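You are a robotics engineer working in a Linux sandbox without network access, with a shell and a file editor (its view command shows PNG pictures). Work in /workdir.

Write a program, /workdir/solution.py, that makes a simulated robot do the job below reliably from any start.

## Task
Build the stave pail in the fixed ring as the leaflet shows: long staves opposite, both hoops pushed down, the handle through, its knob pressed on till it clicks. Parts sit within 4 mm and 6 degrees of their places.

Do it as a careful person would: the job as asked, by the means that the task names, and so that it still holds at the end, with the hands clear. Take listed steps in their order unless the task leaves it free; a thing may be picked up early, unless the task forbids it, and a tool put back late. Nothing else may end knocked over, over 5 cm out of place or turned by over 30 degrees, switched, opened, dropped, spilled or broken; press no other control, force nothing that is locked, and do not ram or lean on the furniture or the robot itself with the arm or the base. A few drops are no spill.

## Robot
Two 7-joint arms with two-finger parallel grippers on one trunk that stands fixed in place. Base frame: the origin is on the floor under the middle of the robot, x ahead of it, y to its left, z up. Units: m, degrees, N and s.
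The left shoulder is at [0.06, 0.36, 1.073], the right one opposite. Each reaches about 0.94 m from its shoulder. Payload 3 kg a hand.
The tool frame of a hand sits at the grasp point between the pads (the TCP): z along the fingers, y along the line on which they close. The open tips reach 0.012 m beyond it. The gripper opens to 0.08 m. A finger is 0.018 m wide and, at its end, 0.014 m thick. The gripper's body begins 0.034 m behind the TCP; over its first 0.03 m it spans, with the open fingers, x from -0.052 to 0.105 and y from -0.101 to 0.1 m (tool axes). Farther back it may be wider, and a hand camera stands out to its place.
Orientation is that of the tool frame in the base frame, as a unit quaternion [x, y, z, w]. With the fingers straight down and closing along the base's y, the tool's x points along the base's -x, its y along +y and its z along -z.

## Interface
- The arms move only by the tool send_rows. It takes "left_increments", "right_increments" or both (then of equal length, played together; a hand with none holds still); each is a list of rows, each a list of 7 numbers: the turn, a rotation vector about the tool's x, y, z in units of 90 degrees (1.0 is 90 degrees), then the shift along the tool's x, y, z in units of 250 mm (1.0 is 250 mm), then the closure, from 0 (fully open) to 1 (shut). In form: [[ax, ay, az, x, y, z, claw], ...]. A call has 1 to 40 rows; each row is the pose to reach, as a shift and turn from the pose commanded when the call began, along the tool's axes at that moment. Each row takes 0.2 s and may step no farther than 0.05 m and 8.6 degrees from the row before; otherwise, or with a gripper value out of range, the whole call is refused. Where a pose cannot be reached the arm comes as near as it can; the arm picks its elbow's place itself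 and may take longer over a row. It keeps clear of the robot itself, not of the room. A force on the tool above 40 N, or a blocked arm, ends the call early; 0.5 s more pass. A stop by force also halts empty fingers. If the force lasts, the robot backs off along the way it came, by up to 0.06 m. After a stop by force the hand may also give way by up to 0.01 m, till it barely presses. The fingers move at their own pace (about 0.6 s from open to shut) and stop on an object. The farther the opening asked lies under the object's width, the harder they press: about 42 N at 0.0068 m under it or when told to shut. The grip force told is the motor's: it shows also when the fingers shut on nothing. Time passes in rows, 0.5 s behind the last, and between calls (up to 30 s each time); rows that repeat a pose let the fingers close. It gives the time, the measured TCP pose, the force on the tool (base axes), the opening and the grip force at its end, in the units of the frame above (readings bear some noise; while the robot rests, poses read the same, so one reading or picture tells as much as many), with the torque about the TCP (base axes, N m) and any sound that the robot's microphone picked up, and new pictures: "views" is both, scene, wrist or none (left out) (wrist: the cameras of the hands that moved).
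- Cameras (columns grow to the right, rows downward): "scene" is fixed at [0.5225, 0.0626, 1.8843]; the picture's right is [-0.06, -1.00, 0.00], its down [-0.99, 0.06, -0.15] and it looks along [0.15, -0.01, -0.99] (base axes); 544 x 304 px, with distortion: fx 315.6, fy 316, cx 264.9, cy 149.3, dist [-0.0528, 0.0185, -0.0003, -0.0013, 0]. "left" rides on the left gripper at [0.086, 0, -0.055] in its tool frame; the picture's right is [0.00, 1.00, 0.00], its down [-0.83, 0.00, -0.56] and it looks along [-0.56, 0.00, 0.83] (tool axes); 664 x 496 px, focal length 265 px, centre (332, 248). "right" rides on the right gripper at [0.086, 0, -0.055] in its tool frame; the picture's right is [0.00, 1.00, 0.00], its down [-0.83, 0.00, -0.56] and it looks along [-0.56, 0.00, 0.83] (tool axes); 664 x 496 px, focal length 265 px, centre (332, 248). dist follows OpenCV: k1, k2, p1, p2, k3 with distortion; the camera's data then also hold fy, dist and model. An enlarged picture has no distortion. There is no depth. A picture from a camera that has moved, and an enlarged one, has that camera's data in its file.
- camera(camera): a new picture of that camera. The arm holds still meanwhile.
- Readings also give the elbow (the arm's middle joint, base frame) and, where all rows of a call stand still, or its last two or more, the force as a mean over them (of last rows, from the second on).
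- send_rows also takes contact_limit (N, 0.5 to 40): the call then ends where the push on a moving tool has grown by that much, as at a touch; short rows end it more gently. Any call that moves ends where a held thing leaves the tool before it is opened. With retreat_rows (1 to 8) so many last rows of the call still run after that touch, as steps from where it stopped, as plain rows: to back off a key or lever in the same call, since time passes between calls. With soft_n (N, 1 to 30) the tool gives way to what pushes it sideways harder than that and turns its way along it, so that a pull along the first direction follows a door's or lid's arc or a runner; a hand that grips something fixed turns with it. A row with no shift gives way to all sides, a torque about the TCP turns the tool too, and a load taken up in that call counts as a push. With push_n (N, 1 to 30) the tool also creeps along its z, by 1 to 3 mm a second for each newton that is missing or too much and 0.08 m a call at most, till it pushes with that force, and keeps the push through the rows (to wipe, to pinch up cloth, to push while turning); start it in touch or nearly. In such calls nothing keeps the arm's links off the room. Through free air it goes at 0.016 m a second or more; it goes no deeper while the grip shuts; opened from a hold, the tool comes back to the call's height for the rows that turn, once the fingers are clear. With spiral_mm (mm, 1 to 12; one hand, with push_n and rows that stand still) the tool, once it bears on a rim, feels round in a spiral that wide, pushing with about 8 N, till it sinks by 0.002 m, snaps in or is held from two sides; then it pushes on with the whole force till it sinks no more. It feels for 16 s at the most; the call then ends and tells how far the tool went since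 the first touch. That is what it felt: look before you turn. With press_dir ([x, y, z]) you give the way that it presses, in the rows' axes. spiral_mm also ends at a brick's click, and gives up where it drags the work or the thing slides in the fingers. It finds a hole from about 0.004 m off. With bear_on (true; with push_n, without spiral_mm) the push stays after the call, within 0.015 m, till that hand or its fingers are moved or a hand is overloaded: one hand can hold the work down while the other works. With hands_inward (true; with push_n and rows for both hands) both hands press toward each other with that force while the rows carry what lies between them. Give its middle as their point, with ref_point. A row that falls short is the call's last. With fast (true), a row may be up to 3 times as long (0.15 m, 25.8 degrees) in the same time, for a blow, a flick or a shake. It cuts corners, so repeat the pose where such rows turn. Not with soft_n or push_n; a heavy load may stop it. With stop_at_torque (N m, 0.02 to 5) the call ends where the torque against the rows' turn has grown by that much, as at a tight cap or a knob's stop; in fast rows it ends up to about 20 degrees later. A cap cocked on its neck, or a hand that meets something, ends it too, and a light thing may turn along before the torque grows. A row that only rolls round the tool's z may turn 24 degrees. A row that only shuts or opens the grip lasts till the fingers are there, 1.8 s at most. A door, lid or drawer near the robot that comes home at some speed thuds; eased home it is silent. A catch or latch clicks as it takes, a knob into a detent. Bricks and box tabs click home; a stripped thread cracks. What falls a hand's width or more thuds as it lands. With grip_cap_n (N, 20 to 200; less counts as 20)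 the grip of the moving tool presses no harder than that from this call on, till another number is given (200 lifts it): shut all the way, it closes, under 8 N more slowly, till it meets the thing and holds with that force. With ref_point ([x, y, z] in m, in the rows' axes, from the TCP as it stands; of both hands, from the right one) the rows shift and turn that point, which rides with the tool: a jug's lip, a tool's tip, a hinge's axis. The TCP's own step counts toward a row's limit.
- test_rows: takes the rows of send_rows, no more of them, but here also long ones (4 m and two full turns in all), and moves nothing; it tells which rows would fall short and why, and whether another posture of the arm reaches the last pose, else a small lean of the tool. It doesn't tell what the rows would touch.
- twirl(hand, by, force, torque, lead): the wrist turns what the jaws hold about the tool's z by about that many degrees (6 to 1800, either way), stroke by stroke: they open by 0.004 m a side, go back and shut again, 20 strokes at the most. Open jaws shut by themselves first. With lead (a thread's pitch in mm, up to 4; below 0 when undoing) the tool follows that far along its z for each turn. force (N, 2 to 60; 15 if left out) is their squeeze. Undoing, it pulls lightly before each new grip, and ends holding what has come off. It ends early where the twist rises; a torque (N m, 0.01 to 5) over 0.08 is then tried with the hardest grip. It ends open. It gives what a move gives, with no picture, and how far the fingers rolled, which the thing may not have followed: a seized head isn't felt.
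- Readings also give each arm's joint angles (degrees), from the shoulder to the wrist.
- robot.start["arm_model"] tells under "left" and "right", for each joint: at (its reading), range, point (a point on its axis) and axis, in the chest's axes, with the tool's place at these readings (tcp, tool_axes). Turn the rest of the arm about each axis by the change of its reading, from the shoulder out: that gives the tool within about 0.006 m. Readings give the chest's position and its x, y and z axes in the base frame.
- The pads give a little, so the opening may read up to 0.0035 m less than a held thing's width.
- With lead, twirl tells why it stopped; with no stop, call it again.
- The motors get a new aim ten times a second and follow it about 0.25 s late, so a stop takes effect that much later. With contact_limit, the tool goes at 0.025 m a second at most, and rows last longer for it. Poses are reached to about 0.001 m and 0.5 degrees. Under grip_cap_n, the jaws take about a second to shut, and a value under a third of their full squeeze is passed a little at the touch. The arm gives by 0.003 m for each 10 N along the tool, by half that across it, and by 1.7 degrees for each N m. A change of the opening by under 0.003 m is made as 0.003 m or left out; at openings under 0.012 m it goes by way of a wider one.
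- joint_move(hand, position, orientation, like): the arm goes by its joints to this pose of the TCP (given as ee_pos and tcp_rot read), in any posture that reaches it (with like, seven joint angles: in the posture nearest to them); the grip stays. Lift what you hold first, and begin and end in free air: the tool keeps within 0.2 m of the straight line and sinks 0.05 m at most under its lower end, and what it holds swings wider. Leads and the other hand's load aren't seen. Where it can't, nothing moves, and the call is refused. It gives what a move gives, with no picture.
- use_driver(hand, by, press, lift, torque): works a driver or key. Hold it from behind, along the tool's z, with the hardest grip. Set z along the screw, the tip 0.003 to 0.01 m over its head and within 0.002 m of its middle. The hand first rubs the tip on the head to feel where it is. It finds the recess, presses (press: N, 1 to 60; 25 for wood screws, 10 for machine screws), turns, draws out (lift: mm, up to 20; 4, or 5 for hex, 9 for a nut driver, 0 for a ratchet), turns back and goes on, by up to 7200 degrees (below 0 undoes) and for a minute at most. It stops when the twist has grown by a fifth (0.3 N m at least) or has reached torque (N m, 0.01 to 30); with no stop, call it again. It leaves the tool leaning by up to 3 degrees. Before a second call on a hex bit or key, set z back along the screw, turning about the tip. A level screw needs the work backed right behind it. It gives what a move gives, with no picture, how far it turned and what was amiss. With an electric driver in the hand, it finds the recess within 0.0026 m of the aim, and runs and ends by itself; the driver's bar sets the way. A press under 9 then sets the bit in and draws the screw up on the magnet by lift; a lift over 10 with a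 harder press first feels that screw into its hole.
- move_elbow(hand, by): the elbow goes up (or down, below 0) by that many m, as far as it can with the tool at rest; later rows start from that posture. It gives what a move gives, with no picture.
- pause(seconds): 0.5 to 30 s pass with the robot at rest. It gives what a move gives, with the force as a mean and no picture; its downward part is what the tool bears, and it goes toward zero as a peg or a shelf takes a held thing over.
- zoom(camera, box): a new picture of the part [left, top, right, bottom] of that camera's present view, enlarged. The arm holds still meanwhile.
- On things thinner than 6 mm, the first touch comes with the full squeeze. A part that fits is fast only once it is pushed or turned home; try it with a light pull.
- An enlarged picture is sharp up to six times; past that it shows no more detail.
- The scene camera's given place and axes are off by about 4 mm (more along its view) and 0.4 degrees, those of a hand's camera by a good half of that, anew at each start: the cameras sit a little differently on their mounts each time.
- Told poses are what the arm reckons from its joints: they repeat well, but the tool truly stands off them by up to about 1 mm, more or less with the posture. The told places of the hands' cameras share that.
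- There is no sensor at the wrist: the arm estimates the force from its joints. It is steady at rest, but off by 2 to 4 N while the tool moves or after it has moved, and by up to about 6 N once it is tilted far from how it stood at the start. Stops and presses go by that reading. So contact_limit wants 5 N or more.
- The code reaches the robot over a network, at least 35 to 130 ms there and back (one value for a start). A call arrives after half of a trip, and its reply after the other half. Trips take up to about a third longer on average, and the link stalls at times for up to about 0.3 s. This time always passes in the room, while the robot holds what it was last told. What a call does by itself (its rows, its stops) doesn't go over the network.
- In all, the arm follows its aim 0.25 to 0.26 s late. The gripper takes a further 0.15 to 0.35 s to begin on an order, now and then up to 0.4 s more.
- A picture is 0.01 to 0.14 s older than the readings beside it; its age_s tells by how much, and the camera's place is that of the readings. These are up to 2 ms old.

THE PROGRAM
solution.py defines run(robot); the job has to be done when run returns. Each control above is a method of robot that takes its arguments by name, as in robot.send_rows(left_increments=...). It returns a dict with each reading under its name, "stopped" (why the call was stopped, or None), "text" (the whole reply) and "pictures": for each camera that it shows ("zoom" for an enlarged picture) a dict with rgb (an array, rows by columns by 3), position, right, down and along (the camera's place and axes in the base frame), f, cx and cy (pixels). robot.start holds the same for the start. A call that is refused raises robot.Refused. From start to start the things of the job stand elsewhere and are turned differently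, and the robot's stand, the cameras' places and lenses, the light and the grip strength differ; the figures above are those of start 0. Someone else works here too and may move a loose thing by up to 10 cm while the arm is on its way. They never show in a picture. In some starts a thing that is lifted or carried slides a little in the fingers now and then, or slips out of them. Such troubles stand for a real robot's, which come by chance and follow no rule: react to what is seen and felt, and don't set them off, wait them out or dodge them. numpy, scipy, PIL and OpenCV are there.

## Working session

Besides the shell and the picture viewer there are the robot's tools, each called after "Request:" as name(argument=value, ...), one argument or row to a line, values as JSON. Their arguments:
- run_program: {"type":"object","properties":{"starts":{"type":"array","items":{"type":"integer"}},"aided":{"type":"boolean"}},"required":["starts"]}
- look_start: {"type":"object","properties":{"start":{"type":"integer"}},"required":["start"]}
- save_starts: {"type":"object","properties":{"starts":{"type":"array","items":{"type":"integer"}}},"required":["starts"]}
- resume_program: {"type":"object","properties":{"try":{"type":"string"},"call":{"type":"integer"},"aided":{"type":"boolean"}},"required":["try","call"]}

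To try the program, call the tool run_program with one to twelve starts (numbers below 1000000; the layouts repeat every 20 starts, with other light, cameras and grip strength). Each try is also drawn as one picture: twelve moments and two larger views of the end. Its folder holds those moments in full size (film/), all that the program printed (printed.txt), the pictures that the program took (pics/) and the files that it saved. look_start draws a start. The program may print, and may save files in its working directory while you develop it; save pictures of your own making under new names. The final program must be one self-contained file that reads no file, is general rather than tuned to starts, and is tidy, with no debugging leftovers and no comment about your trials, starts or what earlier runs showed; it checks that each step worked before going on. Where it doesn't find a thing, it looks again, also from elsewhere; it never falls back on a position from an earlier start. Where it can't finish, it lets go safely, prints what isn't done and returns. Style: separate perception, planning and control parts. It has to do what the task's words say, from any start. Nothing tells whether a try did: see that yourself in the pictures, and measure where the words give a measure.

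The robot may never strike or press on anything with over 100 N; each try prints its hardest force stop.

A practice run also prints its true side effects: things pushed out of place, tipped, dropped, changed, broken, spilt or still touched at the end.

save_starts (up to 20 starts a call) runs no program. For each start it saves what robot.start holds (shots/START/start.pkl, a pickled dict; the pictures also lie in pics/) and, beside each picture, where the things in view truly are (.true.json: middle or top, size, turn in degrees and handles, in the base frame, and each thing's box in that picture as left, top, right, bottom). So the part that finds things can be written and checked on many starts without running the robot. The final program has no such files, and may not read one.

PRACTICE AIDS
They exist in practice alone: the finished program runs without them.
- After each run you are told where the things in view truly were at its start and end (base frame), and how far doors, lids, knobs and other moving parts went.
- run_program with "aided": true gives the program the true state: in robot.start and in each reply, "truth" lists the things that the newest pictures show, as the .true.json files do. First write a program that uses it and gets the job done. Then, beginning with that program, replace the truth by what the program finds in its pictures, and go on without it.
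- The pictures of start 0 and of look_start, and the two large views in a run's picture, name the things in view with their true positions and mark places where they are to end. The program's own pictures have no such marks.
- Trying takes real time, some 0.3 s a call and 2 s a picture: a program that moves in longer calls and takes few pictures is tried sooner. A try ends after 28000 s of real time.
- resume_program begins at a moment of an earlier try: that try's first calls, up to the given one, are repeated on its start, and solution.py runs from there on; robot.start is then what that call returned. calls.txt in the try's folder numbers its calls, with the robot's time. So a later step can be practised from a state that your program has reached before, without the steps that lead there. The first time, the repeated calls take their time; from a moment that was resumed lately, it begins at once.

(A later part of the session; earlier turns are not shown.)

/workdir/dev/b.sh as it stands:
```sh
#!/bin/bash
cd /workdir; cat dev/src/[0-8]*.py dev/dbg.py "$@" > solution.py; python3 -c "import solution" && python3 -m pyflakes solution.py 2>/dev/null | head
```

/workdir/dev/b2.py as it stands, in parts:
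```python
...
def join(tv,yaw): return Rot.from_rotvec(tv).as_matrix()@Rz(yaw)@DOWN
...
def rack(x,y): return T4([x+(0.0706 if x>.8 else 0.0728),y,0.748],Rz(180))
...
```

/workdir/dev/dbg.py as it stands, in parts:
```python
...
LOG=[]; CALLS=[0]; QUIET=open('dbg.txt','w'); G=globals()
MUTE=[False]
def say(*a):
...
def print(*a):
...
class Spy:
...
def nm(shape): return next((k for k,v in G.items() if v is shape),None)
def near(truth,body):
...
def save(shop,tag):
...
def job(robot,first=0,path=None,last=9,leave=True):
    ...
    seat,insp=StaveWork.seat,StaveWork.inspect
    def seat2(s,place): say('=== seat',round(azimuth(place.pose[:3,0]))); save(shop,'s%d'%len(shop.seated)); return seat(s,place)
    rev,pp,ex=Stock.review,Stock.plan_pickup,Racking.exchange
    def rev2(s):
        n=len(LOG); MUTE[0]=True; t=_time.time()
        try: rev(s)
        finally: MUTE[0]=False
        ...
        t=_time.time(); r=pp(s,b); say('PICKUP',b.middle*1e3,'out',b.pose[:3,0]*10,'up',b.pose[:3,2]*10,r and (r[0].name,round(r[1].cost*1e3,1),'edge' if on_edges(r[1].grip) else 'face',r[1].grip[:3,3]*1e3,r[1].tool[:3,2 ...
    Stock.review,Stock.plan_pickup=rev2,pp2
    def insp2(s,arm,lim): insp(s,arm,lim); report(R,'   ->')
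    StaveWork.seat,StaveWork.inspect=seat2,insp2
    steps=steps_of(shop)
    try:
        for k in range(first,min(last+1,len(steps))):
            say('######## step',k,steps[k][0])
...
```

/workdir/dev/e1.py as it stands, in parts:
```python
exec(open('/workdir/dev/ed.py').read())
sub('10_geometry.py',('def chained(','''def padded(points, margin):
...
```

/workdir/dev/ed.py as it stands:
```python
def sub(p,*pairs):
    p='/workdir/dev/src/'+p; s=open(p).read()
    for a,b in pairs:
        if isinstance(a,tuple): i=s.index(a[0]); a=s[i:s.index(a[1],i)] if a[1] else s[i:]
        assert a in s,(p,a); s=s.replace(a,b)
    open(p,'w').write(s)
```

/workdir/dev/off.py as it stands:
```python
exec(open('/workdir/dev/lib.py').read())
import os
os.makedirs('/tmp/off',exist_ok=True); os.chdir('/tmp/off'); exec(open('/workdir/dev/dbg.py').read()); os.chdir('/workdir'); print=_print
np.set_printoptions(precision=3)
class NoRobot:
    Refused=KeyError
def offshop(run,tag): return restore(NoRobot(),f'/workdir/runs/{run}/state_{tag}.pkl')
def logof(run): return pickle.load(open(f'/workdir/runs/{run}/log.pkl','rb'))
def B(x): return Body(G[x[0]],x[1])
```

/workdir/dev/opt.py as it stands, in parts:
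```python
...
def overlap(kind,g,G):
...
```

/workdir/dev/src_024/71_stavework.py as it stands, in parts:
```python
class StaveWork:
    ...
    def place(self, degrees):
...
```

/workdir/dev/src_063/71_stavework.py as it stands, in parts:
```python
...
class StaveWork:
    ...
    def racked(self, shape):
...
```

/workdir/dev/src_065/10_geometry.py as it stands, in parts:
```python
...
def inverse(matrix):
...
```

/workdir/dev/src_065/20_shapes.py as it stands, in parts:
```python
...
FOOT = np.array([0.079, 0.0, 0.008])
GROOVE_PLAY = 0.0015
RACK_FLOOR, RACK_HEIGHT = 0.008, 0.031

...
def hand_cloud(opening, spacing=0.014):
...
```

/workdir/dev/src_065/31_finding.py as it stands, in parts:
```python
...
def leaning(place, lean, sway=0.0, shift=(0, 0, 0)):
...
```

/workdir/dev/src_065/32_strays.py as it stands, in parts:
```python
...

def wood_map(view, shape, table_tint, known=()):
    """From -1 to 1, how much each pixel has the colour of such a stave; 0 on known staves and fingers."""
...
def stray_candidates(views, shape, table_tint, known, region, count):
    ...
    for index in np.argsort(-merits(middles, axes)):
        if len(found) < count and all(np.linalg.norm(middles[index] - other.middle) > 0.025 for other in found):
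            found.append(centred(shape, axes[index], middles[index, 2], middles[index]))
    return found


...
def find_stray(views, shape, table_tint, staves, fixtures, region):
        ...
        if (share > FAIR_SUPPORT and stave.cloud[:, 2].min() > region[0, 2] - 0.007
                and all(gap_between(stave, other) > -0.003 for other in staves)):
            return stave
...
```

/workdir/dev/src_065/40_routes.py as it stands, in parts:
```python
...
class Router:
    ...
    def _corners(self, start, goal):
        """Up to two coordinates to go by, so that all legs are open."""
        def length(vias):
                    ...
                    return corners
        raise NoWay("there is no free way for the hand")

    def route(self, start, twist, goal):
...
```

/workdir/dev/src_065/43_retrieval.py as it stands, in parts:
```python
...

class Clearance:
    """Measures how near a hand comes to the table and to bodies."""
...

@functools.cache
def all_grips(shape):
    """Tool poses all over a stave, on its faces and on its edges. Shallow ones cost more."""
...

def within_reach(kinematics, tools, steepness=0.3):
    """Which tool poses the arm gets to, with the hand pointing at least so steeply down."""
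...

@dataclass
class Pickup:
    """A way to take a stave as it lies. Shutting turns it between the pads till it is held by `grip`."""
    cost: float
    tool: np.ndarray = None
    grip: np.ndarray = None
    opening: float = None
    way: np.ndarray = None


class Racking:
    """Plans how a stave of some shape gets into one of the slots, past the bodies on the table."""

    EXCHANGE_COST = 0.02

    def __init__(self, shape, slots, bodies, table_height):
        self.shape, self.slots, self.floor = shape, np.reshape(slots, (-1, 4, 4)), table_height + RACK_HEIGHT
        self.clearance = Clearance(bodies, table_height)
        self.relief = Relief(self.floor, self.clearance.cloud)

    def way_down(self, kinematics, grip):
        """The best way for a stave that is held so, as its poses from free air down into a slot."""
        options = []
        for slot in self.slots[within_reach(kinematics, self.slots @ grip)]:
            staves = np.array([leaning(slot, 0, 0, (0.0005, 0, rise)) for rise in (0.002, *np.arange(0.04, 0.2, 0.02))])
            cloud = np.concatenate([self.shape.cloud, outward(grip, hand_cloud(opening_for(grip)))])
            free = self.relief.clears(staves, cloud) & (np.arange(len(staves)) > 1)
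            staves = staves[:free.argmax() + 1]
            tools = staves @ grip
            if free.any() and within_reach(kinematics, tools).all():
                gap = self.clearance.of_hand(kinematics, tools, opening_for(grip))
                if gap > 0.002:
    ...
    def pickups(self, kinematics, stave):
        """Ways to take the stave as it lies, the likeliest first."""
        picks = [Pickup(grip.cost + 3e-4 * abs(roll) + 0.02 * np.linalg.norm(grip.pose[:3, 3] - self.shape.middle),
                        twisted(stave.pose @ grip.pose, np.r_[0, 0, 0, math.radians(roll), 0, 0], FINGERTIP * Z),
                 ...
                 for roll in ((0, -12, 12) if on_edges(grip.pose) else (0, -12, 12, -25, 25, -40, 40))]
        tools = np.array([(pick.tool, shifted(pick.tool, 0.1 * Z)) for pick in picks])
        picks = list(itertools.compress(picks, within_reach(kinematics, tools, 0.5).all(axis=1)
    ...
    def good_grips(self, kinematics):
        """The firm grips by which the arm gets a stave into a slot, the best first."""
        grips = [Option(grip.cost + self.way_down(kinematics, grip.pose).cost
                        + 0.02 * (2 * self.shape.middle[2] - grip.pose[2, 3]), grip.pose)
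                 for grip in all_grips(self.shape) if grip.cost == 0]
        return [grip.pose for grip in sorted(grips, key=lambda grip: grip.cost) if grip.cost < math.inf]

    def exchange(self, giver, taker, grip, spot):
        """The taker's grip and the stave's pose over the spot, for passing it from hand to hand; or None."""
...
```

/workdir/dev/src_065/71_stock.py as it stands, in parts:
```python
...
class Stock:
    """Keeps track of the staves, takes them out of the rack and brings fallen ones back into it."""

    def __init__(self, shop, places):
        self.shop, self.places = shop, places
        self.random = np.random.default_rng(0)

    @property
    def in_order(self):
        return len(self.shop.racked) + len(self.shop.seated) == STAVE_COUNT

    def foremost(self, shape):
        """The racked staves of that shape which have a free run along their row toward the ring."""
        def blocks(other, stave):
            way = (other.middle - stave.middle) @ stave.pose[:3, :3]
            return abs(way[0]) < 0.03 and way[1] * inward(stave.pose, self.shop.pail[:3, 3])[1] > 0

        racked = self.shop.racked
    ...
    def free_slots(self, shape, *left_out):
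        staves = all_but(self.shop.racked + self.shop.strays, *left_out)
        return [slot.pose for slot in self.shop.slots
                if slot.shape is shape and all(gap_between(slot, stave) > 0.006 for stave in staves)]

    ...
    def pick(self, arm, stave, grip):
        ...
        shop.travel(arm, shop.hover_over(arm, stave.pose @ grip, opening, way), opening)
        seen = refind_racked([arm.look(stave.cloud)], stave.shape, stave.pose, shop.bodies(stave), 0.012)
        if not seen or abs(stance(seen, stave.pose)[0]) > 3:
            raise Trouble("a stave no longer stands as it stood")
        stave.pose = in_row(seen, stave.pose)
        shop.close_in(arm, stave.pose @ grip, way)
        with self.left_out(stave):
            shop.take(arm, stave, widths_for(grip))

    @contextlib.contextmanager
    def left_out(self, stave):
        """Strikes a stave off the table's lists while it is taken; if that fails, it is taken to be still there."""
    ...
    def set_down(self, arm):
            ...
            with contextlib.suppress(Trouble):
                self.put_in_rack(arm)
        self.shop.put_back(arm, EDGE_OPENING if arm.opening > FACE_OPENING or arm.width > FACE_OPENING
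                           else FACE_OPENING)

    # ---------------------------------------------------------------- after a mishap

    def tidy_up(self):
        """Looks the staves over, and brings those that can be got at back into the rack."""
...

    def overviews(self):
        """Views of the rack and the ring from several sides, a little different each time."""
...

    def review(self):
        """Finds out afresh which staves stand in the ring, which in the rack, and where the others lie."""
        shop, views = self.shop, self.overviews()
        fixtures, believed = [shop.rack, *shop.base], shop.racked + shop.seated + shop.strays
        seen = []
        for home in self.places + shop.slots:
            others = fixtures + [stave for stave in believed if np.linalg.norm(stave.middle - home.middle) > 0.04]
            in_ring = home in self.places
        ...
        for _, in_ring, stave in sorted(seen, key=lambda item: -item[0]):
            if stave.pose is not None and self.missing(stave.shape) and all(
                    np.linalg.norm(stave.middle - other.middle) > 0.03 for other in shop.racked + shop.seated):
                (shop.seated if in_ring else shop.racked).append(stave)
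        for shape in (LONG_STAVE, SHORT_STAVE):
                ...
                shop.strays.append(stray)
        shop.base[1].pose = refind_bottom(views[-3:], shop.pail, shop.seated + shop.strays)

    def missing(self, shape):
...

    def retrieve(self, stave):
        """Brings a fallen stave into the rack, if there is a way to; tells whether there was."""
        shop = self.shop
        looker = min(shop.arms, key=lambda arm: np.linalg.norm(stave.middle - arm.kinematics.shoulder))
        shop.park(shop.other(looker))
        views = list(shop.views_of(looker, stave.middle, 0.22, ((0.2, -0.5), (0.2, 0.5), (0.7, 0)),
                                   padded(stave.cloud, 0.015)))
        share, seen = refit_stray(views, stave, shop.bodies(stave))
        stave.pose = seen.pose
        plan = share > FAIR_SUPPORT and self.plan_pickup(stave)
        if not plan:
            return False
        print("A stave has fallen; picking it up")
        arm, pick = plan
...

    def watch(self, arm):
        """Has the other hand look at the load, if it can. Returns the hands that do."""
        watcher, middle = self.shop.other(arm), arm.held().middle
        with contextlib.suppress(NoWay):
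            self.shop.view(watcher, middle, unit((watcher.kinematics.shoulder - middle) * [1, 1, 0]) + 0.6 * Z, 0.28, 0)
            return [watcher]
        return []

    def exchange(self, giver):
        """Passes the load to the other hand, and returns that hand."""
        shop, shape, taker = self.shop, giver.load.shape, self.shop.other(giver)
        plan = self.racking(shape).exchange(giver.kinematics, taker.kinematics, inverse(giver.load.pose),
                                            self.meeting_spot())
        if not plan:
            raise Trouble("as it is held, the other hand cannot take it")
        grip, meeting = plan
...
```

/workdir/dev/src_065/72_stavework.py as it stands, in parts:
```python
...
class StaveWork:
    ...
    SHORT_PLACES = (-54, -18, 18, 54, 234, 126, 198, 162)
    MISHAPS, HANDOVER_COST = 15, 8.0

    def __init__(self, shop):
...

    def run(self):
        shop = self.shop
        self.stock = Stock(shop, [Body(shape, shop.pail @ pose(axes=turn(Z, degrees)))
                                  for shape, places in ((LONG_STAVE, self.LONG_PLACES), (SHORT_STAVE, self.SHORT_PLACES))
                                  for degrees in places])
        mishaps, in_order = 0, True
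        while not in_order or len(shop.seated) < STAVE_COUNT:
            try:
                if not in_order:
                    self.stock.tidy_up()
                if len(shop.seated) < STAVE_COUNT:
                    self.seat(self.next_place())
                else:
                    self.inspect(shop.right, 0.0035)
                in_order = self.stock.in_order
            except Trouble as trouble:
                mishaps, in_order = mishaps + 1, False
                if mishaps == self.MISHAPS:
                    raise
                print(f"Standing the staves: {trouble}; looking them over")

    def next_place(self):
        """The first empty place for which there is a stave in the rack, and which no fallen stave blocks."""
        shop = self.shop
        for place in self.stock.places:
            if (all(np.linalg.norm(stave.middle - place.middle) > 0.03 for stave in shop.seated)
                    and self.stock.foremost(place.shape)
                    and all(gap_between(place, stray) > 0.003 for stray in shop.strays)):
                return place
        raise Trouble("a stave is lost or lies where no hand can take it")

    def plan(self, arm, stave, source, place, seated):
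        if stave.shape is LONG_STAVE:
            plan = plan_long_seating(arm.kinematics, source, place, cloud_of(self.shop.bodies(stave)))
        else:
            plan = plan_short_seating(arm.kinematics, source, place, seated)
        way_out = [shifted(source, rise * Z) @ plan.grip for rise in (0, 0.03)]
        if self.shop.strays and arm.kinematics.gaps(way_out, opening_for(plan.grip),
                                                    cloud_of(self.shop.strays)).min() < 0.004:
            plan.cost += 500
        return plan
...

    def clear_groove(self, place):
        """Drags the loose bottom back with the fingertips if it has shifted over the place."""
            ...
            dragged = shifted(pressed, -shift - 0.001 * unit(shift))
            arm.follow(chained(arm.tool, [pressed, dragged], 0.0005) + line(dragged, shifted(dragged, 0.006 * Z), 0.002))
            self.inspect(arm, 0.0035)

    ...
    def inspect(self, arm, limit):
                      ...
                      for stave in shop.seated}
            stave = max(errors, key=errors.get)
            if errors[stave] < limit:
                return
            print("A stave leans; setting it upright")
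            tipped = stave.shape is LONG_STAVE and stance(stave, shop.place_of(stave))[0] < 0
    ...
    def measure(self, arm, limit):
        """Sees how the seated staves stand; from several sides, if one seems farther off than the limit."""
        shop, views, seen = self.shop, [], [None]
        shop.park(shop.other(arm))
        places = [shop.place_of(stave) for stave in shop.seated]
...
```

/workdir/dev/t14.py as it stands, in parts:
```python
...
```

```bash
cd /workdir; python3 - <<'E'
exec(open('dev/ed.py').read())
# ---- strays: no second finding of a known stave
sub('32_strays.py',
('''def wood_map(''','''def overlap(stave, other):
    """Whether two staves would take up the same room."""
    return other.distance(outward(stave.pose, plate(stave.shape, span(0.9, 0.1), span(0.6, 0.3)))).min() < -0.001


def wood_map('''),
('''        if len(found) < count and all(np.linalg.norm(middles[index] - other.middle) > 0.025 for other in found):
            found.append(centred(shape, axes[index], middles[index, 2], middles[index]))
''','''        if len(found) < count and all(np.linalg.norm(middles[index] - other.middle) > 0.025
                                      for other in found + known):
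            found.append(centred(shape, axes[index], middles[index, 2], middles[index]))
'''),
("and all(gap_between(stave, other) > -0.003 for other in staves)):","and not any(overlap(stave, other) for other in staves)):"))
# ---- router: a last resort
sub('40_routes.py',
('''        raise NoWay("there is no free way for the hand")
''','''        return self._detour(start, goal)

    def _detour(self, start, goal):
        """Any number of coordinates to go by, found by growing ways from both ends till they meet."""
        trees = [[start]], [[goal]]
        for turn_of in (0, 1) * 3000:
            grown, other = trees[turn_of], trees[1 - turn_of]
            way = grown[int(len(grown) * math.sqrt(self.random.random()))]
            via = way[-1] + self.random.normal(size=6) * [0.02, 0.02, 0.02, 0.08, 0.08, 0.12] + 0.01 * np.eye(6)[2]
            if self.admits(poses_of(via))[0] and self._is_open(way[-1], via):
                grown.append([*way, via])
                rest = other[effort(via, np.array([each[-1] for each in other])).argmin()]
                if self._is_open(via, rest[-1]):
                    return self._shortened([*grown[-1], *rest[::-1]][::1 - 2 * turn_of])[1:-1]
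        raise NoWay("there is no free way for the hand")

    def _shortened(self, corners):
        if len(corners) < 3:
            return corners
        farthest = next((k for k in range(len(corners) - 1, 1, -1) if self._is_open(corners[0], corners[k])), 1)
        return [corners[0], *self._shortened(corners[farthest:])]
'''),
('"""Up to two coordinates to go by, so that all legs are open."""','"""The coordinates to go by, so that all legs are open; two at most, if that can be."""'))
# ---- grips: how far the pads reach over the stave
sub('43_retrieval.py',
(("@functools.cache\ndef all_grips","def within_reach"),'''@dataclass
class Grip:
    """The tool in a stave's frame, and how far the pads then reach over the stave."""
    pose: np.ndarray
    bite: float


@functools.cache
def all_grips(shape):
    """Grips all over a stave, on its faces and on its edges."""
    length = 2 * shape.middle[2]
    heights = np.linspace(0.02, min(length - 0.015, HOLE_HEIGHT), 6)
    rim = [(0, 0, STAVE_UP), (0, length, -STAVE_UP), *((way, h, -way * Y) for way in (-1, 1) for h in heights)]
    grips = []
    for (way, height, inwards), slant, side, depth in itertools.product(
            rim, range(-45, 46, 15), (-1, 1), (0.007, 0.011, 0.016)):
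        spot = [mid_wall(height) + 0.001, 0.31 * way * outer_radius(height, 1), height]
        at_rim = pose(spot, frame(turn(STAVE_OUT, slant) @ inwards, side * STAVE_OUT))
        grips.append(Grip(backed(at_rim, FINGERTIP - depth), depth - 0.002))
    for height, face, slant, side, depth in itertools.product(
            heights, (-1, 1), range(-54, 55, 9), (-1, 1), (0.0025, 0.005, 0.008, 0.012, 0.016)):
        axes = frame(turn(Y, slant) @ STAVE_OUT * face, side * Y)
        corner = 0.95 * outer_radius(height, np.searchsorted(LEDGES, height))
        ahead = depth - 0.009 * abs(axes[:, 0] @ STAVE_OUT)
        tips = pose([corner, 0, height] + ahead * face * STAVE_OUT, axes)
        grips.append(Grip(backed(tips, FINGERTIP), depth + 0.004 * (face > 0)))
    cloud = shape.cloud
    return [grip for grip in grips if hand_distance(grip.pose, opening_for(grip.pose), cloud).min() > 0.004]


'''),
(("        picks = [Pickup(grip.cost","        tools = np.array([(pick.tool"),'''        picks = []
        for grip in all_grips(self.shape):
            for roll in (0, -6, 6, -12, 12) if on_edges(grip.pose) else (0, -12, 12, -25, 25, -40, 40):
                bite = grip.bite - np.mean(widths_for(grip.pose)) / 2 * math.sin(math.radians(abs(roll)))
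                if bite > 0.003:
                    tool = twisted(stave.pose @ grip.pose, np.r_[0, 0, 0, math.radians(roll), 0, 0], FINGERTIP * Z)
                    lever = np.linalg.norm(grip.pose[:3, 3] - self.shape.middle)
                    picks.append(Pickup(1.5 * shortfall(bite, FIRM_BITE) + 2e-4 * abs(roll) + 0.02 * lever,
                                        tool, grip.pose, opening_for(grip.pose) + 3e-4 * abs(roll)))
'''),
("Option(grip.cost + self.way_down(kinematics, grip.pose).cost","Option(self.way_down(kinematics, grip.pose).cost"),
("if grip.cost == 0]","if grip.bite > FIRM_BITE]"),
("class Clearance:","FIRM_BITE = 0.011\n\n\nclass Clearance:"))
# ---- stock
sub('71_stock.py',
(("    def __init__(self, shop, places):","    def foremost"),'''    def __init__(self, shop, places):
        self.shop, self.places = shop, places
        self.slots = shop.slots + [Body(slot.shape, shifted(slot.pose, 0.025 * self.toward_ring(slot)))
                                   for slot in shop.slots if slot.shape is LONG_STAVE]
        self.random = np.random.default_rng(0)

    def toward_ring(self, stave):
        """The way along the stave's row that leads to the ring."""
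        return stave.pose[:3, 1] * np.sign(inward(stave.pose, self.shop.pail[:3, 3])[1])

'''),
('''            way = (other.middle - stave.middle) @ stave.pose[:3, :3]
            return abs(way[0]) < 0.03 and way[1] * inward(stave.pose, self.shop.pail[:3, 3])[1] > 0
''','''            way = other.middle - stave.middle
            return abs(way @ stave.pose[:3, 0]) < 0.035 and way @ self.toward_ring(stave) > 0
'''),
("for slot in self.shop.slots\n","for slot in self.slots\n"),
('''        seen = refind_racked([arm.look(stave.cloud)], stave.shape, stave.pose, shop.bodies(stave), 0.012)
        if not seen or abs(stance(seen, stave.pose)[0]) > 3:
            raise Trouble("a stave no longer stands as it stood")
        stave.pose = in_row(seen, stave.pose)
''','''        if abs(self.look_at(arm, stave)) > 3:
            raise Trouble("a stave no longer stands as it stood")
'''),
('''    @contextlib.contextmanager
    def left_out''','''    def look_at(self, arm, stave):
        """Sees how a stave stands in the rack. Returns by how many degrees its lean has changed."""
        seen = refind_racked([arm.look(stave.cloud)], stave.shape, stave.pose, self.shop.bodies(stave), 0.012)
        if not seen:
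            raise Trouble("a stave is not where it stood")
        lean = stance(seen, stave.pose)[0]
        stave.pose = in_row(seen, stave.pose)
        return lean

    @contextlib.contextmanager
    def left_out'''),
(("    def tidy_up(self):","    def overviews"),''),
(("    def review(self):","        fixtures, believed"),'''    def review(self):
        """Finds out afresh which staves stand in the ring, which in the rack, and where the others lie."""
        for arm in self.shop.arms:
            self.set_down(arm)
        shop, views = self.shop, self.overviews()
'''),
('''        shop.base[1].pose = refind_bottom(views[-3:], shop.pail, shop.seated + shop.strays)
''','''        shop.strays = [stray for stray in shop.strays if self.make_sure_of(stray)]
        shop.base[1].pose = refind_bottom(views[-3:], shop.pail, shop.seated + shop.strays)

    def make_sure_of(self, stave):
        """Looks at a fallen stave from nearby, to see just how it lies. Tells whether it is there at all."""
        shop = self.shop
        looker = min(shop.arms, key=lambda arm: np.linalg.norm(stave.middle - arm.kinematics.shoulder))
        shop.park(shop.other(looker))
        views = list(shop.views_of(looker, stave.middle, 0.22, ((0.2, -0.5), (0.2, 0.5), (0.7, 0)),
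                                   padded(stave.cloud, 0.015)))
        share, seen = refit_stray(views, stave, shop.bodies(stave))
        stave.pose = seen.pose
        return share > FAIR_SUPPORT
'''),
(("    def retrieve(self, stave):","        with self.left_out(stave):\n            shop.take(arm, Body"),'''    def retrieve(self, stave):
        """Brings a fallen stave into the rack, if there is a way to; tells whether there was."""
        shop, plan = self.shop, self.plan_pickup(stave)
        if not plan:
            return False
        print("A stave has fallen; picking it up")
        arm, pick = plan
        shop.park(shop.other(arm))
        shop.travel(arm, shop.hover_over(arm, pick.tool, pick.opening, pick.way), pick.opening)
        if support([arm.look(padded(stave.cloud, 0.005))], stave, shop.bodies(stave)) < 0.2:
            raise Trouble("the fallen stave no longer lies as it lay")
        shop.close_in(arm, pick.tool, pick.way)
'''),
('''        self.put_in_rack(arm)
        return True
''','''        self.put_in_rack(arm)
        self.review()
        return True
'''),
(("    def watch(self, arm):","    def exchange"),'''    def watch(self, arm):
        """Has the other hand look at the load, if it can. Returns the hands that do."""
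        shop, watcher, middle = self.shop, self.shop.other(arm), arm.held().middle
        limb = np.linspace([backed(arm.tool, 0.15)[:3, 3], backed(arm.tool, 0.25)[:3, 3]],
                           [backed(arm.tool, 0.25)[:3, 3], arm.kinematics.shoulder], 30).reshape(-1, 1, 3)
        shop.keep_out = (limb + grid(span(0.1, 0.02), span(0.1, 0.02), [0.5])).reshape(-1, 3)
        try:
            shop.view(watcher, middle, unit((watcher.kinematics.shoulder - middle) * [1, 1, 0]) + 0.6 * Z, 0.28, 0)
            return [watcher]
        except NoWay:
            return []
        finally:
            shop.keep_out = np.zeros((0, 3))

'''))
sub('72_stavework.py',
("    MISHAPS, HANDOVER_COST = 15, 8.0\n","    PATIENCE, HANDOVER_COST, WORST_COST = 8, 8.0, 300.0\n"),
(("    def run(self):","    def clear_groove"),'''    def run(self):
        """Goes on after a mishap, unless too many come in a row with no stave added."""
        shop = self.shop
        places = [(LONG_STAVE, degrees) for degrees in self.LONG_PLACES]
        places += [(SHORT_STAVE, degrees) for degrees in self.SHORT_PLACES]
        self.stock = Stock(shop, [Body(shape, shop.pail @ pose(axes=turn(Z, degrees))) for shape, degrees in places])
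        mishaps, most = 0, 0
        while True:
            try:
                if mishaps:
                    self.stock.review()
                    if shop.seated:
                        self.inspect(shop.right, 0.0035)
                while len(shop.seated) < STAVE_COUNT:
                    self.advance(retrieve_first=mishaps < 3)
                    if len(shop.seated) > most:
                        mishaps, most = 0, len(shop.seated)
                return
            except Trouble as trouble:
                mishaps += 1
                if mishaps == self.PATIENCE:
                    raise
                print(f"Standing the staves: {trouble}; looking them over")

    def advance(self, retrieve_first):
        """Does the first thing that can be done: to bring back a fallen stave, or to serve an empty place."""
        shop = self.shop
        retrievals = [functools.partial(self.stock.retrieve, stray) for stray in shop.strays]
        servings = [functools.partial(self.serve, place) for place in self.stock.places
                    if all(np.linalg.norm(stave.middle - place.middle) > 0.03 for stave in shop.seated)
                    and all(gap_between(place, stray) > 0.003 for stray in shop.strays)]
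        if not any(task() for task in (retrievals + servings if retrieve_first else servings + retrievals)):
            raise Trouble("a stave is lost or lies where no hand can take it")

    def plan(self, arm, stave, source, place, around):
        shop = self.shop
        if stave.shape is LONG_STAVE:
            plan = plan_long_seating(arm.kinematics, source, place, cloud_of(shop.bodies(stave)))
        else:
            plan = plan_short_seating(arm.kinematics, source, place, around)
        way_out = [shifted(source, rise * Z) @ plan.grip for rise in (0, 0.03)]
        if arm.kinematics.gaps(way_out, opening_for(plan.grip), cloud_of(shop.strays)).min(initial=1.0) < 0.004:
            plan.cost = math.inf
        return plan

    def serve(self, place):
        """Seats a stave at the place, if there is a way to; tells whether there was.

        The left arm reaches little of the rack, so the right one may first have to move a stave nearer.
        """
        shop, stock = self.shop, self.stock
        staves, around = stock.foremost(place.shape), Surroundings(shop.seated + shop.strays, place.pose)
        if not staves:
            return False
        plan, arm, stave = min(((self.plan(arm, stave, stave.pose, place.pose, around), arm, stave)
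                                for arm in shop.arms for stave in staves), key=lambda option: option[0].cost)
        nearest = min(staves, key=lambda stave: np.linalg.norm(stave.middle[:2]))
        slot = min(stock.free_slots(place.shape, nearest), default=nearest.pose,
                   key=lambda slot: np.linalg.norm(slot[:3, 3] - shop.left.kinematics.shoulder))
        by_hand_over = self.plan(shop.left, nearest, slot, place.pose, around).cost + self.HANDOVER_COST
        if by_hand_over < min(plan.cost, self.WORST_COST):
            self.hand_over(nearest, slot)
        elif plan.cost < self.WORST_COST:
            self.seat(arm, stave, place.pose, plan, around)
        else:
            return False
        return True

    def hand_over(self, stave, slot):
        shop, arm = self.shop, self.shop.right
        grip = (face_grip(1, depth=0.016) if stave.shape is SHORT_STAVE
                else plan_long_seating(arm.kinematics, stave.pose, slot, cloud_of(shop.bodies(stave))).grip)
        self.stock.pick(arm, stave, grip)
        self.stock.put_in_rack(arm, [slot])
        self.stock.look_at(arm, shop.racked[-1])

    def seat(self, arm, stave, place, plan, around):
        shop = self.shop
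        self.clear_groove(place)
        self.stock.pick(arm, stave, plan.grip)
        lower_stave(shop, arm, lambda: plan_descent(shop.router(arm), arm.load, place, plan, around))
        self.let_go(arm, place, around)
        shop.seated.append(Body(stave.shape, place))
        self.inspect(arm, 0.0035)

'''),
('''            arm.follow(chained(arm.tool, [pressed, dragged], 0.0005) + line(dragged, shifted(dragged, 0.006 * Z), 0.002))
''','''            arm.follow(chained(arm.tool, [pressed, dragged], 0.0005))
            arm.move(shifted(dragged, 0.006 * Z), 0.002)
'''))
E
python3 - <<'E'
s=open('/workdir/dev/dbg.py').read()
s=s.replace("def seat2(s,place): say('=== seat',round(azimuth(place.pose[:3,0]))); save(shop,'s%d'%len(shop.seated)); return seat(s,place)","def seat2(s,arm,stave,place,plan,ar): say('=== seat',round(azimuth(place[:3,0])),arm.name,'cost %.1f'%plan.cost); save(shop,'s%d'%len(shop.seated)); return seat(s,arm,stave,place,plan,ar)")
s=s.replace("        n=len(LOG); MUTE[0]=True; t=_time.time()\n","        for a in shop.arms: s.set_down(a)\n        n=len(LOG); MUTE[0]=True; t=_time.time()\n")
s=s.replace("    Stock.review,Stock.plan_pickup=rev2,pp2\n","""    Stock.review,Stock.plan_pickup=rev2,pp2
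    ms=Stock.make_sure_of; rs=G['refit_stray']; SH=[0]
    def rs2(*a): r=rs(*a); SH[0]=r[0]; return r
    def ms2(s,b): r=ms(s,b); m,MUTE[0]=MUTE[0],False; say('SURE',nm(b.shape)[0],b.middle*1e3,'%.2f'%SH[0],near(R.truth,b)); MUTE[0]=m; return r
    Stock.make_sure_of=ms2; G['refit_stray']=rs2
""")
open('/workdir/dev/dbg.py','w').write(s)
E
cat dev/src/[0-8]*.py > solution.py; python3 dev/lint.py; python3 dev/t14.py
```

```text
0 [0, 0] slots 4 None 2
1 [0, 0] slots 1 None 3
3 [19, 0] slots 3 ('left', np.float64(6.2), 'edge', array([86.,  0., 11.]), array([ 0.1, -8.3, -5.6]), 0.072) 5
5 [11, 0] slots 4 None 6
7 [13, 2] slots 4 ('right', np.float64(15.2), 'edge', array([ 74.,   0., 169.]), array([ 1. ,  2.7, -9.6]), 0.076) 4
8 [6, 0] slots 4 ('left', np.float64(10.6), 'edge', array([ 77.,   0., 174.]), array([ 0.4, -7.4, -6.8]), 0.072) 4
9 [0, 0] slots 2 None 1
14 [0, 0] slots 2 None 1
15 [53, 0] slots 3 ('left', np.float64(7.1), 'edge', array([62.,  0., 81.]), array([-1.1, -2.9, -9.5]), 0.072) 7
17 [51, 0] slots 1 ('left', np.float64(9.8), 'edge', array([ 82.,   0., 102.]), array([ 3.5, -7.3, -5.9]), 0.072) 5
18 [0, 0] slots 3 None 2
19 [0, 0] slots 2 None 1
20 [0, 0] slots 2 None 1
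```

```bash
cd /workdir; python3 - <<'E'
exec(open('dev/ed.py').read())
sub('72_stavework.py',
("PATIENCE, HANDOVER_COST, WORST_COST = 8,","PATIENCE, HANDOVER_COST, WORST_COST = 12,"),
(("        mishaps, most = 0, 0","    def advance"),'''        rounds, most, in_doubt = 0, 0, False
        while in_doubt or len(shop.seated) < STAVE_COUNT:
            try:
                if in_doubt:
                    self.stock.review()
                    self.inspect(shop.right, 0.0035)
                if len(shop.seated) < STAVE_COUNT:
                    self.advance(retrieve_first=rounds < 4)
                in_doubt = False
            except Trouble as trouble:
                if rounds >= self.PATIENCE:
                    raise
                print(f"Standing the staves: {trouble}; looking them over")
                in_doubt = True
            rounds, most = (0, len(shop.seated)) if len(shop.seated) > most else (rounds + 1, most)
            if rounds > self.PATIENCE:
                raise Trouble("no further stave gets into the ring")

'''),
('"""Goes on after a mishap, unless too many come in a row with no stave added."""','"""Goes on after a mishap, unless too many rounds go by with no stave added."""'),
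('''        shop = self.shop
        for _ in range(ATTEMPTS):
            self.measure(arm, limit)
''','''        shop = self.shop
        for _ in range(ATTEMPTS):
            self.measure(arm, limit)
'''),
('''            stave = max(errors, key=errors.get)
            if errors[stave] < limit:
                return
''','''            if max(errors.values(), default=0) < limit:
                return
            stave = max(errors, key=errors.get)
'''),
('''                if rounds >= self.PATIENCE:
                    raise
''',''),
('''        shop, views, seen = self.shop, [], [None]
''','''        shop, views, seen = self.shop, [], [None]
'''))
E
cat > dev/t16.py <<'E'
__name__='x'
exec(open('/workdir/dev/t13.py').read())
C=cases()
for k in map(int,sys.argv[1:]):
  for left in (8,6,4,2,0):
    run,c,p,ok=C[k]; shop,stock,st=load(run,c,p); t=time.time(); shop.strays=[st]
    sh=sorted((b for b in shop.slots if b.shape is SHORT_STAVE),key=lambda b:(round(b.middle[1],2),b.middle[0]))
    shop.racked=sh[:left]; shop.seated=[b for b in [stock.places[1]]+stock.places[2:10-left] if gap_between(b,st)>.003]
    R=stock.racking(st.shape,None,st)
    n=[len(list(itertools.islice(R.pickups(a.kinematics,st),200))) for a in shop.arms]
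    r=stock.plan_pickup(st)
    print(k,left,n,'slots',len(R.slots),r and (r[0].name,round(r[1].cost*1e3,1),'edge' if on_edges(r[1].grip) else 'face',(r[1].grip[:3,3]*1e3).round(),(r[1].tool[:3,2]*10).round(1),round(r[1].opening,3)),round(time.time()-t))
E
python3 dev/t16.py 19 20 18
```

```text
19 8 [0, 0] slots 4 None 3
19 6 [0, 8] slots 4 ('right', np.float64(1.7), 'edge', array([82.,  0., 13.]), array([ 4.2,  0.3, -9.1]), 0.072) 3
19 4 [0, 11] slots 4 ('right', np.float64(1.7), 'edge', array([82.,  0., 13.]), array([ 4.2,  0.3, -9.1]), 0.072) 3
19 2 [0, 15] slots 4 ('right', np.float64(1.7), 'edge', array([82.,  0., 13.]), array([ 4.2,  0.3, -9.1]), 0.072) 3
19 0 [0, 19] slots 4 ('right', np.float64(1.7), 'edge', array([82.,  0., 13.]), array([ 4.2,  0.3, -9.1]), 0.072) 3
20 8 [0, 0] slots 4 None 2
20 6 [0, 2] slots 4 ('right', np.float64(10.8), 'edge', array([86.,  0., 13.]), array([ 4. ,  1.6, -9. ]), 0.074) 3
20 4 [0, 2] slots 4 ('right', np.float64(10.8), 'edge', array([86.,  0., 13.]), array([ 4. ,  1.6, -9. ]), 0.074) 3
20 2 [0, 2] slots 4 ('right', np.float64(10.8), 'edge', array([86.,  0., 13.]), array([ 4. ,  1.6, -9. ]), 0.074) 3
20 0 [0, 8] slots 4 ('right', np.float64(4.2), 'edge', array([79.,  0., 41.]), array([ 5.4,  1.7, -8.2]), 0.074) 3
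18 8 [0, 0] slots 4 None 2
18 6 [0, 0] slots 4 None 2
18 4 [0, 5] slots 4 ('right', np.float64(17.6), 'face', array([73., 26., 49.]), array([-0.8,  2.3, -9.7]), 0.04) 4
18 2 [0, 5] slots 4 ('right', np.float64(17.6), 'face', array([73., 26., 49.]), array([-0.8,  2.3, -9.7]), 0.04) 4
18 0 [0, 5] slots 4 ('right', np.float64(17.6), 'face', array([73., 26., 49.]), array([-0.8,  2.3, -9.7]), 0.04) 4
```

```bash
cd /workdir; cat > dev/t10.py <<'E'
exec(open('/workdir/dev/off.py').read())
def pick(s,arm,stave,grip):
    shop=s.shop
    for a in shop.arms: a.tool=pose(PARKING*[1,np.sign(a.kinematics.shoulder[1]),1],DOWN); a.load=None
    shop.racked.remove(stave); arm.tool=shifted(stave.pose@grip,.06*Z); arm.load=Body(stave.shape,inverse(grip)); arm.opening=0; arm.width=.01 if stave.shape is SHORT_STAVE else .043
def lower_stave(shop,arm,plan_way,w=()):
    way=plan_way(); t=time.time()
    r=shop.router(arm); up=0
    while not r.relief.clears(shifted(arm.tool,.003*Z),r.cloud): arm.tool=shifted(arm.tool,.01*Z); up+=10
    route=[arm.tool]+r.route(arm.tool,arm.kinematics.wrist_angles(arm.tool)[0],arm.holding(way[0]))
    feet=np.array([outward(t@arm.load.pose,FOOT) for t in route])*1e3-[0,0,748]
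    print('  ',round(azimuth(way[-1][:3,0])),arm.name[0],'up',up,len(route),' '.join('%.0f,%.0f,%.0f'%tuple(f) for f in feet[np.linspace(0,len(feet)-1,4).astype(int)]),'max',round(feet[:,2].max()),'%.0fs'%(time.time()-t),end=' ')
    arm.tool=arm.holding(way[-1])
def ease_open(a): pass
Arm.grip=lambda s,o:None; Stock.pick=pick; Workshop.get_clear=lambda s,a:None; Stock.look_at=lambda *a:print()
def lg(s,arm,place,*a):
    shop=s.shop
    if arm.load.shape is LONG_STAVE:
        g=plan_guard(shop.other(arm).kinematics,arm.held(),place,np.concatenate([outward(arm.tool, hand_cloud(LOOSE_EDGE_OPENING)), cloud_of(shop.bodies())])); print('guard %.4f'%g.cost,end='')
    print(); arm.load=None
StaveWork.let_go=lg; StaveWork.inspect=lambda *a:None; StaveWork.clear_groove=lambda *a:None
seat=StaveWork.seat
def seat2(s,arm,stave,place,plan,ar): print('c%.1f'%plan.cost,end=''); seat(s,arm,stave,place,plan,ar)
StaveWork.seat=seat2
def fresh(run='065_start72'):
    shop=offshop(run,'0'); w=StaveWork(shop)
    w.stock=Stock(shop,[Body(shape, shop.pail @ pose(axes=turn(Z, d))) for shape,pl in((LONG_STAVE,w.LONG_PLACES),(SHORT_STAVE,w.SHORT_PLACES)) for d in pl]); return shop,w
if __name__=='__main__':
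  for missing in (0,1):
   for n in (0,2,4,6,8):
    shop,w=fresh(); P=w.stock.places
    sh=sorted((b for b in shop.racked if b.shape is SHORT_STAVE),key=lambda b:(round(b.middle[1],2),b.middle[0]))
    lo=sorted((b for b in w.stock.slots if b.shape is LONG_STAVE),key=lambda b:b.middle[1])
    shop.racked=sh[:8-n]+[Body(LONG_STAVE,leaning(lo[-1].pose,-6.3))]; shop.seated=[P[1-missing]]+P[2:2+n]
    print('missing',missing,'shorts',n,end=' ')
    try: w.serve(P[missing]) or print('no way')
    except Trouble as e: print(e)
E
python3 dev/t10.py
```

```text
missing 0 shorts 0 no way
missing 0 shorts 2 no way
missing 0 shorts 4 no way
missing 0 shorts 6 no way
missing 0 shorts 8 no way
missing 1 shorts 0 c0.1   -90 r up 0 19 846,-72,68 810,-62,71 802,-36,67 809,20,60 max 71 0s guard -0.0112
missing 1 shorts 2 c0.0   -90 r up 0 20 846,-72,68 802,-66,85 786,-46,96 784,12,105 max 105 0s guard -0.0113
missing 1 shorts 4 c0.0   -90 r up 0 20 846,-72,68 802,-66,85 786,-46,96 784,12,105 max 105 0s guard -0.0113
missing 1 shorts 6 c0.0   -90 r up 0 20 846,-72,68 809,-74,76 800,-61,77 806,-12,75 max 77 0s guard -0.0113
missing 1 shorts 8 c0.0   -90 r up 0 20 846,-72,68 809,-74,76 800,-61,77 806,-12,75 max 77 0s guard -0.0113
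```

```bash
cd /workdir; python3 - <<'E'
exec(open('dev/ed.py').read())
sub('71_stock.py',
('''        self.slots = shop.slots + [Body(slot.shape, shifted(slot.pose, 0.025 * self.toward_ring(slot)))
                                   for slot in shop.slots if slot.shape is LONG_STAVE]
''','''        self.slots = shop.slots + [
            Body(LONG_STAVE, shifted(slot.pose, 0.025 * (slot.shape is LONG_STAVE) * self.toward_ring(slot)))
            for slot in shop.slots]
'''),
('''    """Keeps track of the staves, takes them out of the rack and brings fallen ones back into it."""''',
'''    """Keeps track of the staves, takes them out of the rack and brings fallen ones back into it.

    A long stave may also be put in a short one's slot, or a little along the row from its own.
    """'''),
('''        for home in self.places + shop.slots:
''','''        moved = [stave for stave in shop.racked if all(np.linalg.norm(stave.middle - slot.middle) > 0.02
                                                       for slot in shop.slots)]
        for home in self.places + shop.slots + moved:
'''),
('''            if stave.pose is not None and self.missing(stave.shape) and all(
                    np.linalg.norm(stave.middle - other.middle) > 0.03 for other in shop.racked + shop.seated):
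''','''            if (stave.pose is not None and self.missing(stave.shape)
                    and not any(overlap(stave, other) for other in shop.racked + shop.seated)):
'''))
sub('72_stavework.py',
(("    def advance(self","    def plan(self"),'''    def advance(self, retrieve_first):
        """Does the first thing that can be done: to bring back a fallen stave, or to serve an empty place.

        The second long stave would stand in the way of the first, so it waits for that one if it can.
        """
        shop, (first, second, *_) = self.shop, self.stock.places
        empty = [place for place in self.stock.places if not any(overlap(stave, place) for stave in shop.seated)]
        empty.sort(key=lambda place: place is second and first in empty[:1])
        servings = [functools.partial(self.serve, place) for place in empty
                    if all(gap_between(place, stray) > 0.003 for stray in shop.strays)]
        retrievals = [functools.partial(self.stock.retrieve, stray) for stray in shop.strays]
        if not any(task() for task in (retrievals + servings if retrieve_first else servings + retrievals)):
            raise Trouble("a stave is lost or lies where no hand can take it")

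'''),
("        empty.sort(key=lambda place: place is second and first in empty[:1])\n","        if first in empty:\n            empty.sort(key=lambda place: place is second)\n"),
(("        nearest = min(staves","    def seat(self"),'''        if plan.cost > self.HANDOVER_COST:
            nearest = min(staves, key=lambda stave: np.linalg.norm(stave.middle[:2]))
            cost, grip, slot = self.plan_hand_over(nearest, place.pose, around)
            if cost < min(plan.cost, self.WORST_COST):
                stock.pick(shop.right, nearest, grip)
                stock.put_in_rack(shop.right, [slot])
                stock.look_at(shop.right, shop.racked[-1])
                return True
        if plan.cost < self.WORST_COST:
            self.seat(arm, stave, place.pose, plan, around)
        return plan.cost < self.WORST_COST

    def plan_hand_over(self, stave, place, around):
        """The cost, the right hand's grip and the slot for that. A long stave will tip against the rail there."""
        shop, options = self.shop, [(math.inf, None, None)]
        slots = sorted(self.stock.free_slots(stave.shape, stave),
                       key=lambda slot: np.linalg.norm(slot[:3, 3] - shop.left.kinematics.shoulder))
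        for slot in slots if stave.shape is LONG_STAVE else slots[:1]:
            if stave.shape is LONG_STAVE:
                move = plan_long_seating(shop.right.kinematics, stave.pose, slot, cloud_of(shop.bodies(stave)))
                onward = self.plan(shop.left, stave, leaning(slot, RAIL_LEAN), place, around)
            else:
                move, onward = Seating(0.0, face_grip(1, depth=0.016)), self.plan(shop.left, stave, slot, place, around)
            options.append((self.HANDOVER_COST + move.cost + onward.cost, move.grip, slot))
        return min(options, key=lambda option: option[0])

'''))
sub('20_shapes.py',("RACK_FLOOR, RACK_HEIGHT = 0.008, 0.031","RACK_FLOOR, RACK_HEIGHT, RAIL_LEAN = 0.008, 0.031, -6.3"))
E
python3 - <<'E'
s=open('/workdir/dev/t10.py').read()
s=s[:s.index("if __name__")]+'''Stock.look_at=lambda s,a,b:(setattr(b,'pose',leaning(b.pose,-6.3*(b.shape is LONG_STAVE))),print('ho'))
if __name__=='__main__':
  for other in (0,1):
   for n in (0,2,4,5,6,8):
    shop,w=fresh(); P=w.stock.places
    sh=sorted((b for b in shop.racked if b.shape is SHORT_STAVE),key=lambda b:(round(b.middle[1],2),b.middle[0]))
    lo=sorted((b for b in shop.slots if b.shape is LONG_STAVE),key=lambda b:b.middle[1])
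    shop.racked=sh[:8-n]+[Body(LONG_STAVE,leaning(lo[-1].pose,-6.3))]+lo[:1-other]; shop.seated=P[1:1+other]+P[2:2+n]; m=len(shop.seated)
    print('-90 in',other,'shorts',n,end=' ')
    try:
        for _ in range(3):
            if len(shop.seated)==m and not w.serve(P[0]): print('no way'); break
    except Trouble as e: print(e)
'''
open('/workdir/dev/t10.py','w').write(s)
E
python3 dev/t10.py
```

```text
-90 in 0 shorts 0    -180 r up 0 2 846,-97,68 846,-97,68 846,-97,68 846,-72,68 max 68 0s ho
c3.8   90 l up 0 23 846,-72,68 816,27,75 803,121,72 809,180,60 max 76 0s guard -0.0184
-90 in 0 shorts 2    -180 r up 0 5 846,-97,68 812,-97,68 778,-97,68 710,-97,68 max 68 0s ho
c0.0   90 l up 0 17 710,-97,68 724,4,69 757,94,66 809,180,60 max 69 0s guard -0.0089
-90 in 0 shorts 4    -180 r up 0 7 846,-97,68 778,-97,68 710,-97,68 642,-97,69 max 69 0s ho
c0.0   90 l up 0 17 642,-97,69 670,8,83 717,102,94 786,192,105 max 105 0s guard -0.0089
-90 in 0 shorts 5    -180 r up 0 7 846,-97,68 778,-97,68 710,-97,68 642,-97,69 max 69 0s ho
c0.0   90 l up 0 17 642,-97,69 670,8,83 717,102,94 786,192,105 max 105 0s guard -0.0089
-90 in 0 shorts 6    -180 r up 0 7 846,-97,68 778,-97,68 710,-97,68 642,-97,69 max 69 0s ho
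c0.0   90 l up 0 19 642,-97,69 682,79,76 740,185,77 806,213,75 max 79 1s guard -0.0089
-90 in 0 shorts 8    -180 r up 0 7 846,-97,68 778,-97,68 710,-97,68 642,-97,69 max 69 0s ho
c0.0   90 l up 0 18 642,-97,69 655,43,78 706,170,80 806,213,75 max 83 1s guard -0.0089
-90 in 1 shorts 0 no way
-90 in 1 shorts 2    -180 r up 0 5 846,-97,68 812,-97,68 778,-97,68 710,-97,68 max 68 0s ho
c0.0   90 l up 0 18 710,-97,68 716,-8,70 743,88,67 809,180,60 max 70 0s guard inf
-90 in 1 shorts 4    -180 r up 0 7 846,-97,68 778,-97,68 710,-97,68 642,-97,69 max 69 0s ho
c0.0   90 l up 0 17 642,-97,69 670,8,83 717,102,94 786,192,105 max 105 0s guard inf
-90 in 1 shorts 5    -180 r up 0 7 846,-97,68 778,-97,68 710,-97,68 642,-97,69 max 69 0s ho
c0.0   90 l up 0 17 642,-97,69 670,8,83 717,102,94 786,192,105 max 105 0s guard inf
-90 in 1 shorts 6    -180 r up 0 7 846,-97,68 778,-97,68 710,-97,68 642,-97,69 max 69 0s ho
c0.0   90 l up 0 19 642,-97,69 682,79,76 740,185,77 806,213,75 max 79 1s guard inf
-90 in 1 shorts 8    -180 r up 0 7 846,-97,68 778,-97,68 710,-97,68 642,-97,69 max 69 0s ho
c0.0   90 l up 0 18 642,-97,69 655,43,78 706,170,80 806,213,75 max 83 1s guard inf
```

```bash
cd /workdir; python3 - <<'E'
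exec(open('dev/ed.py').read())
sub('72_stavework.py',
('''        The second long stave would stand in the way of the first, so it waits for that one if it can.
''','''        The second long stave would stand in the way of the first, so it waits for that one if it can.
        If it stands already, the first waits for its neighbours, which keep it from tipping.
'''),
("            empty.sort(key=lambda place: place is second)\n","            waiting = second if second in empty else first\n            empty.sort(key=lambda place: place is waiting)\n"))
E
cat dev/src/[0-8]*.py > solution.py; python3 dev/lint.py; echo "def run(robot): job(robot,last=1)" > dev/m5.py; dev/b.sh dev/m5.py
```

```text
(no output)
```

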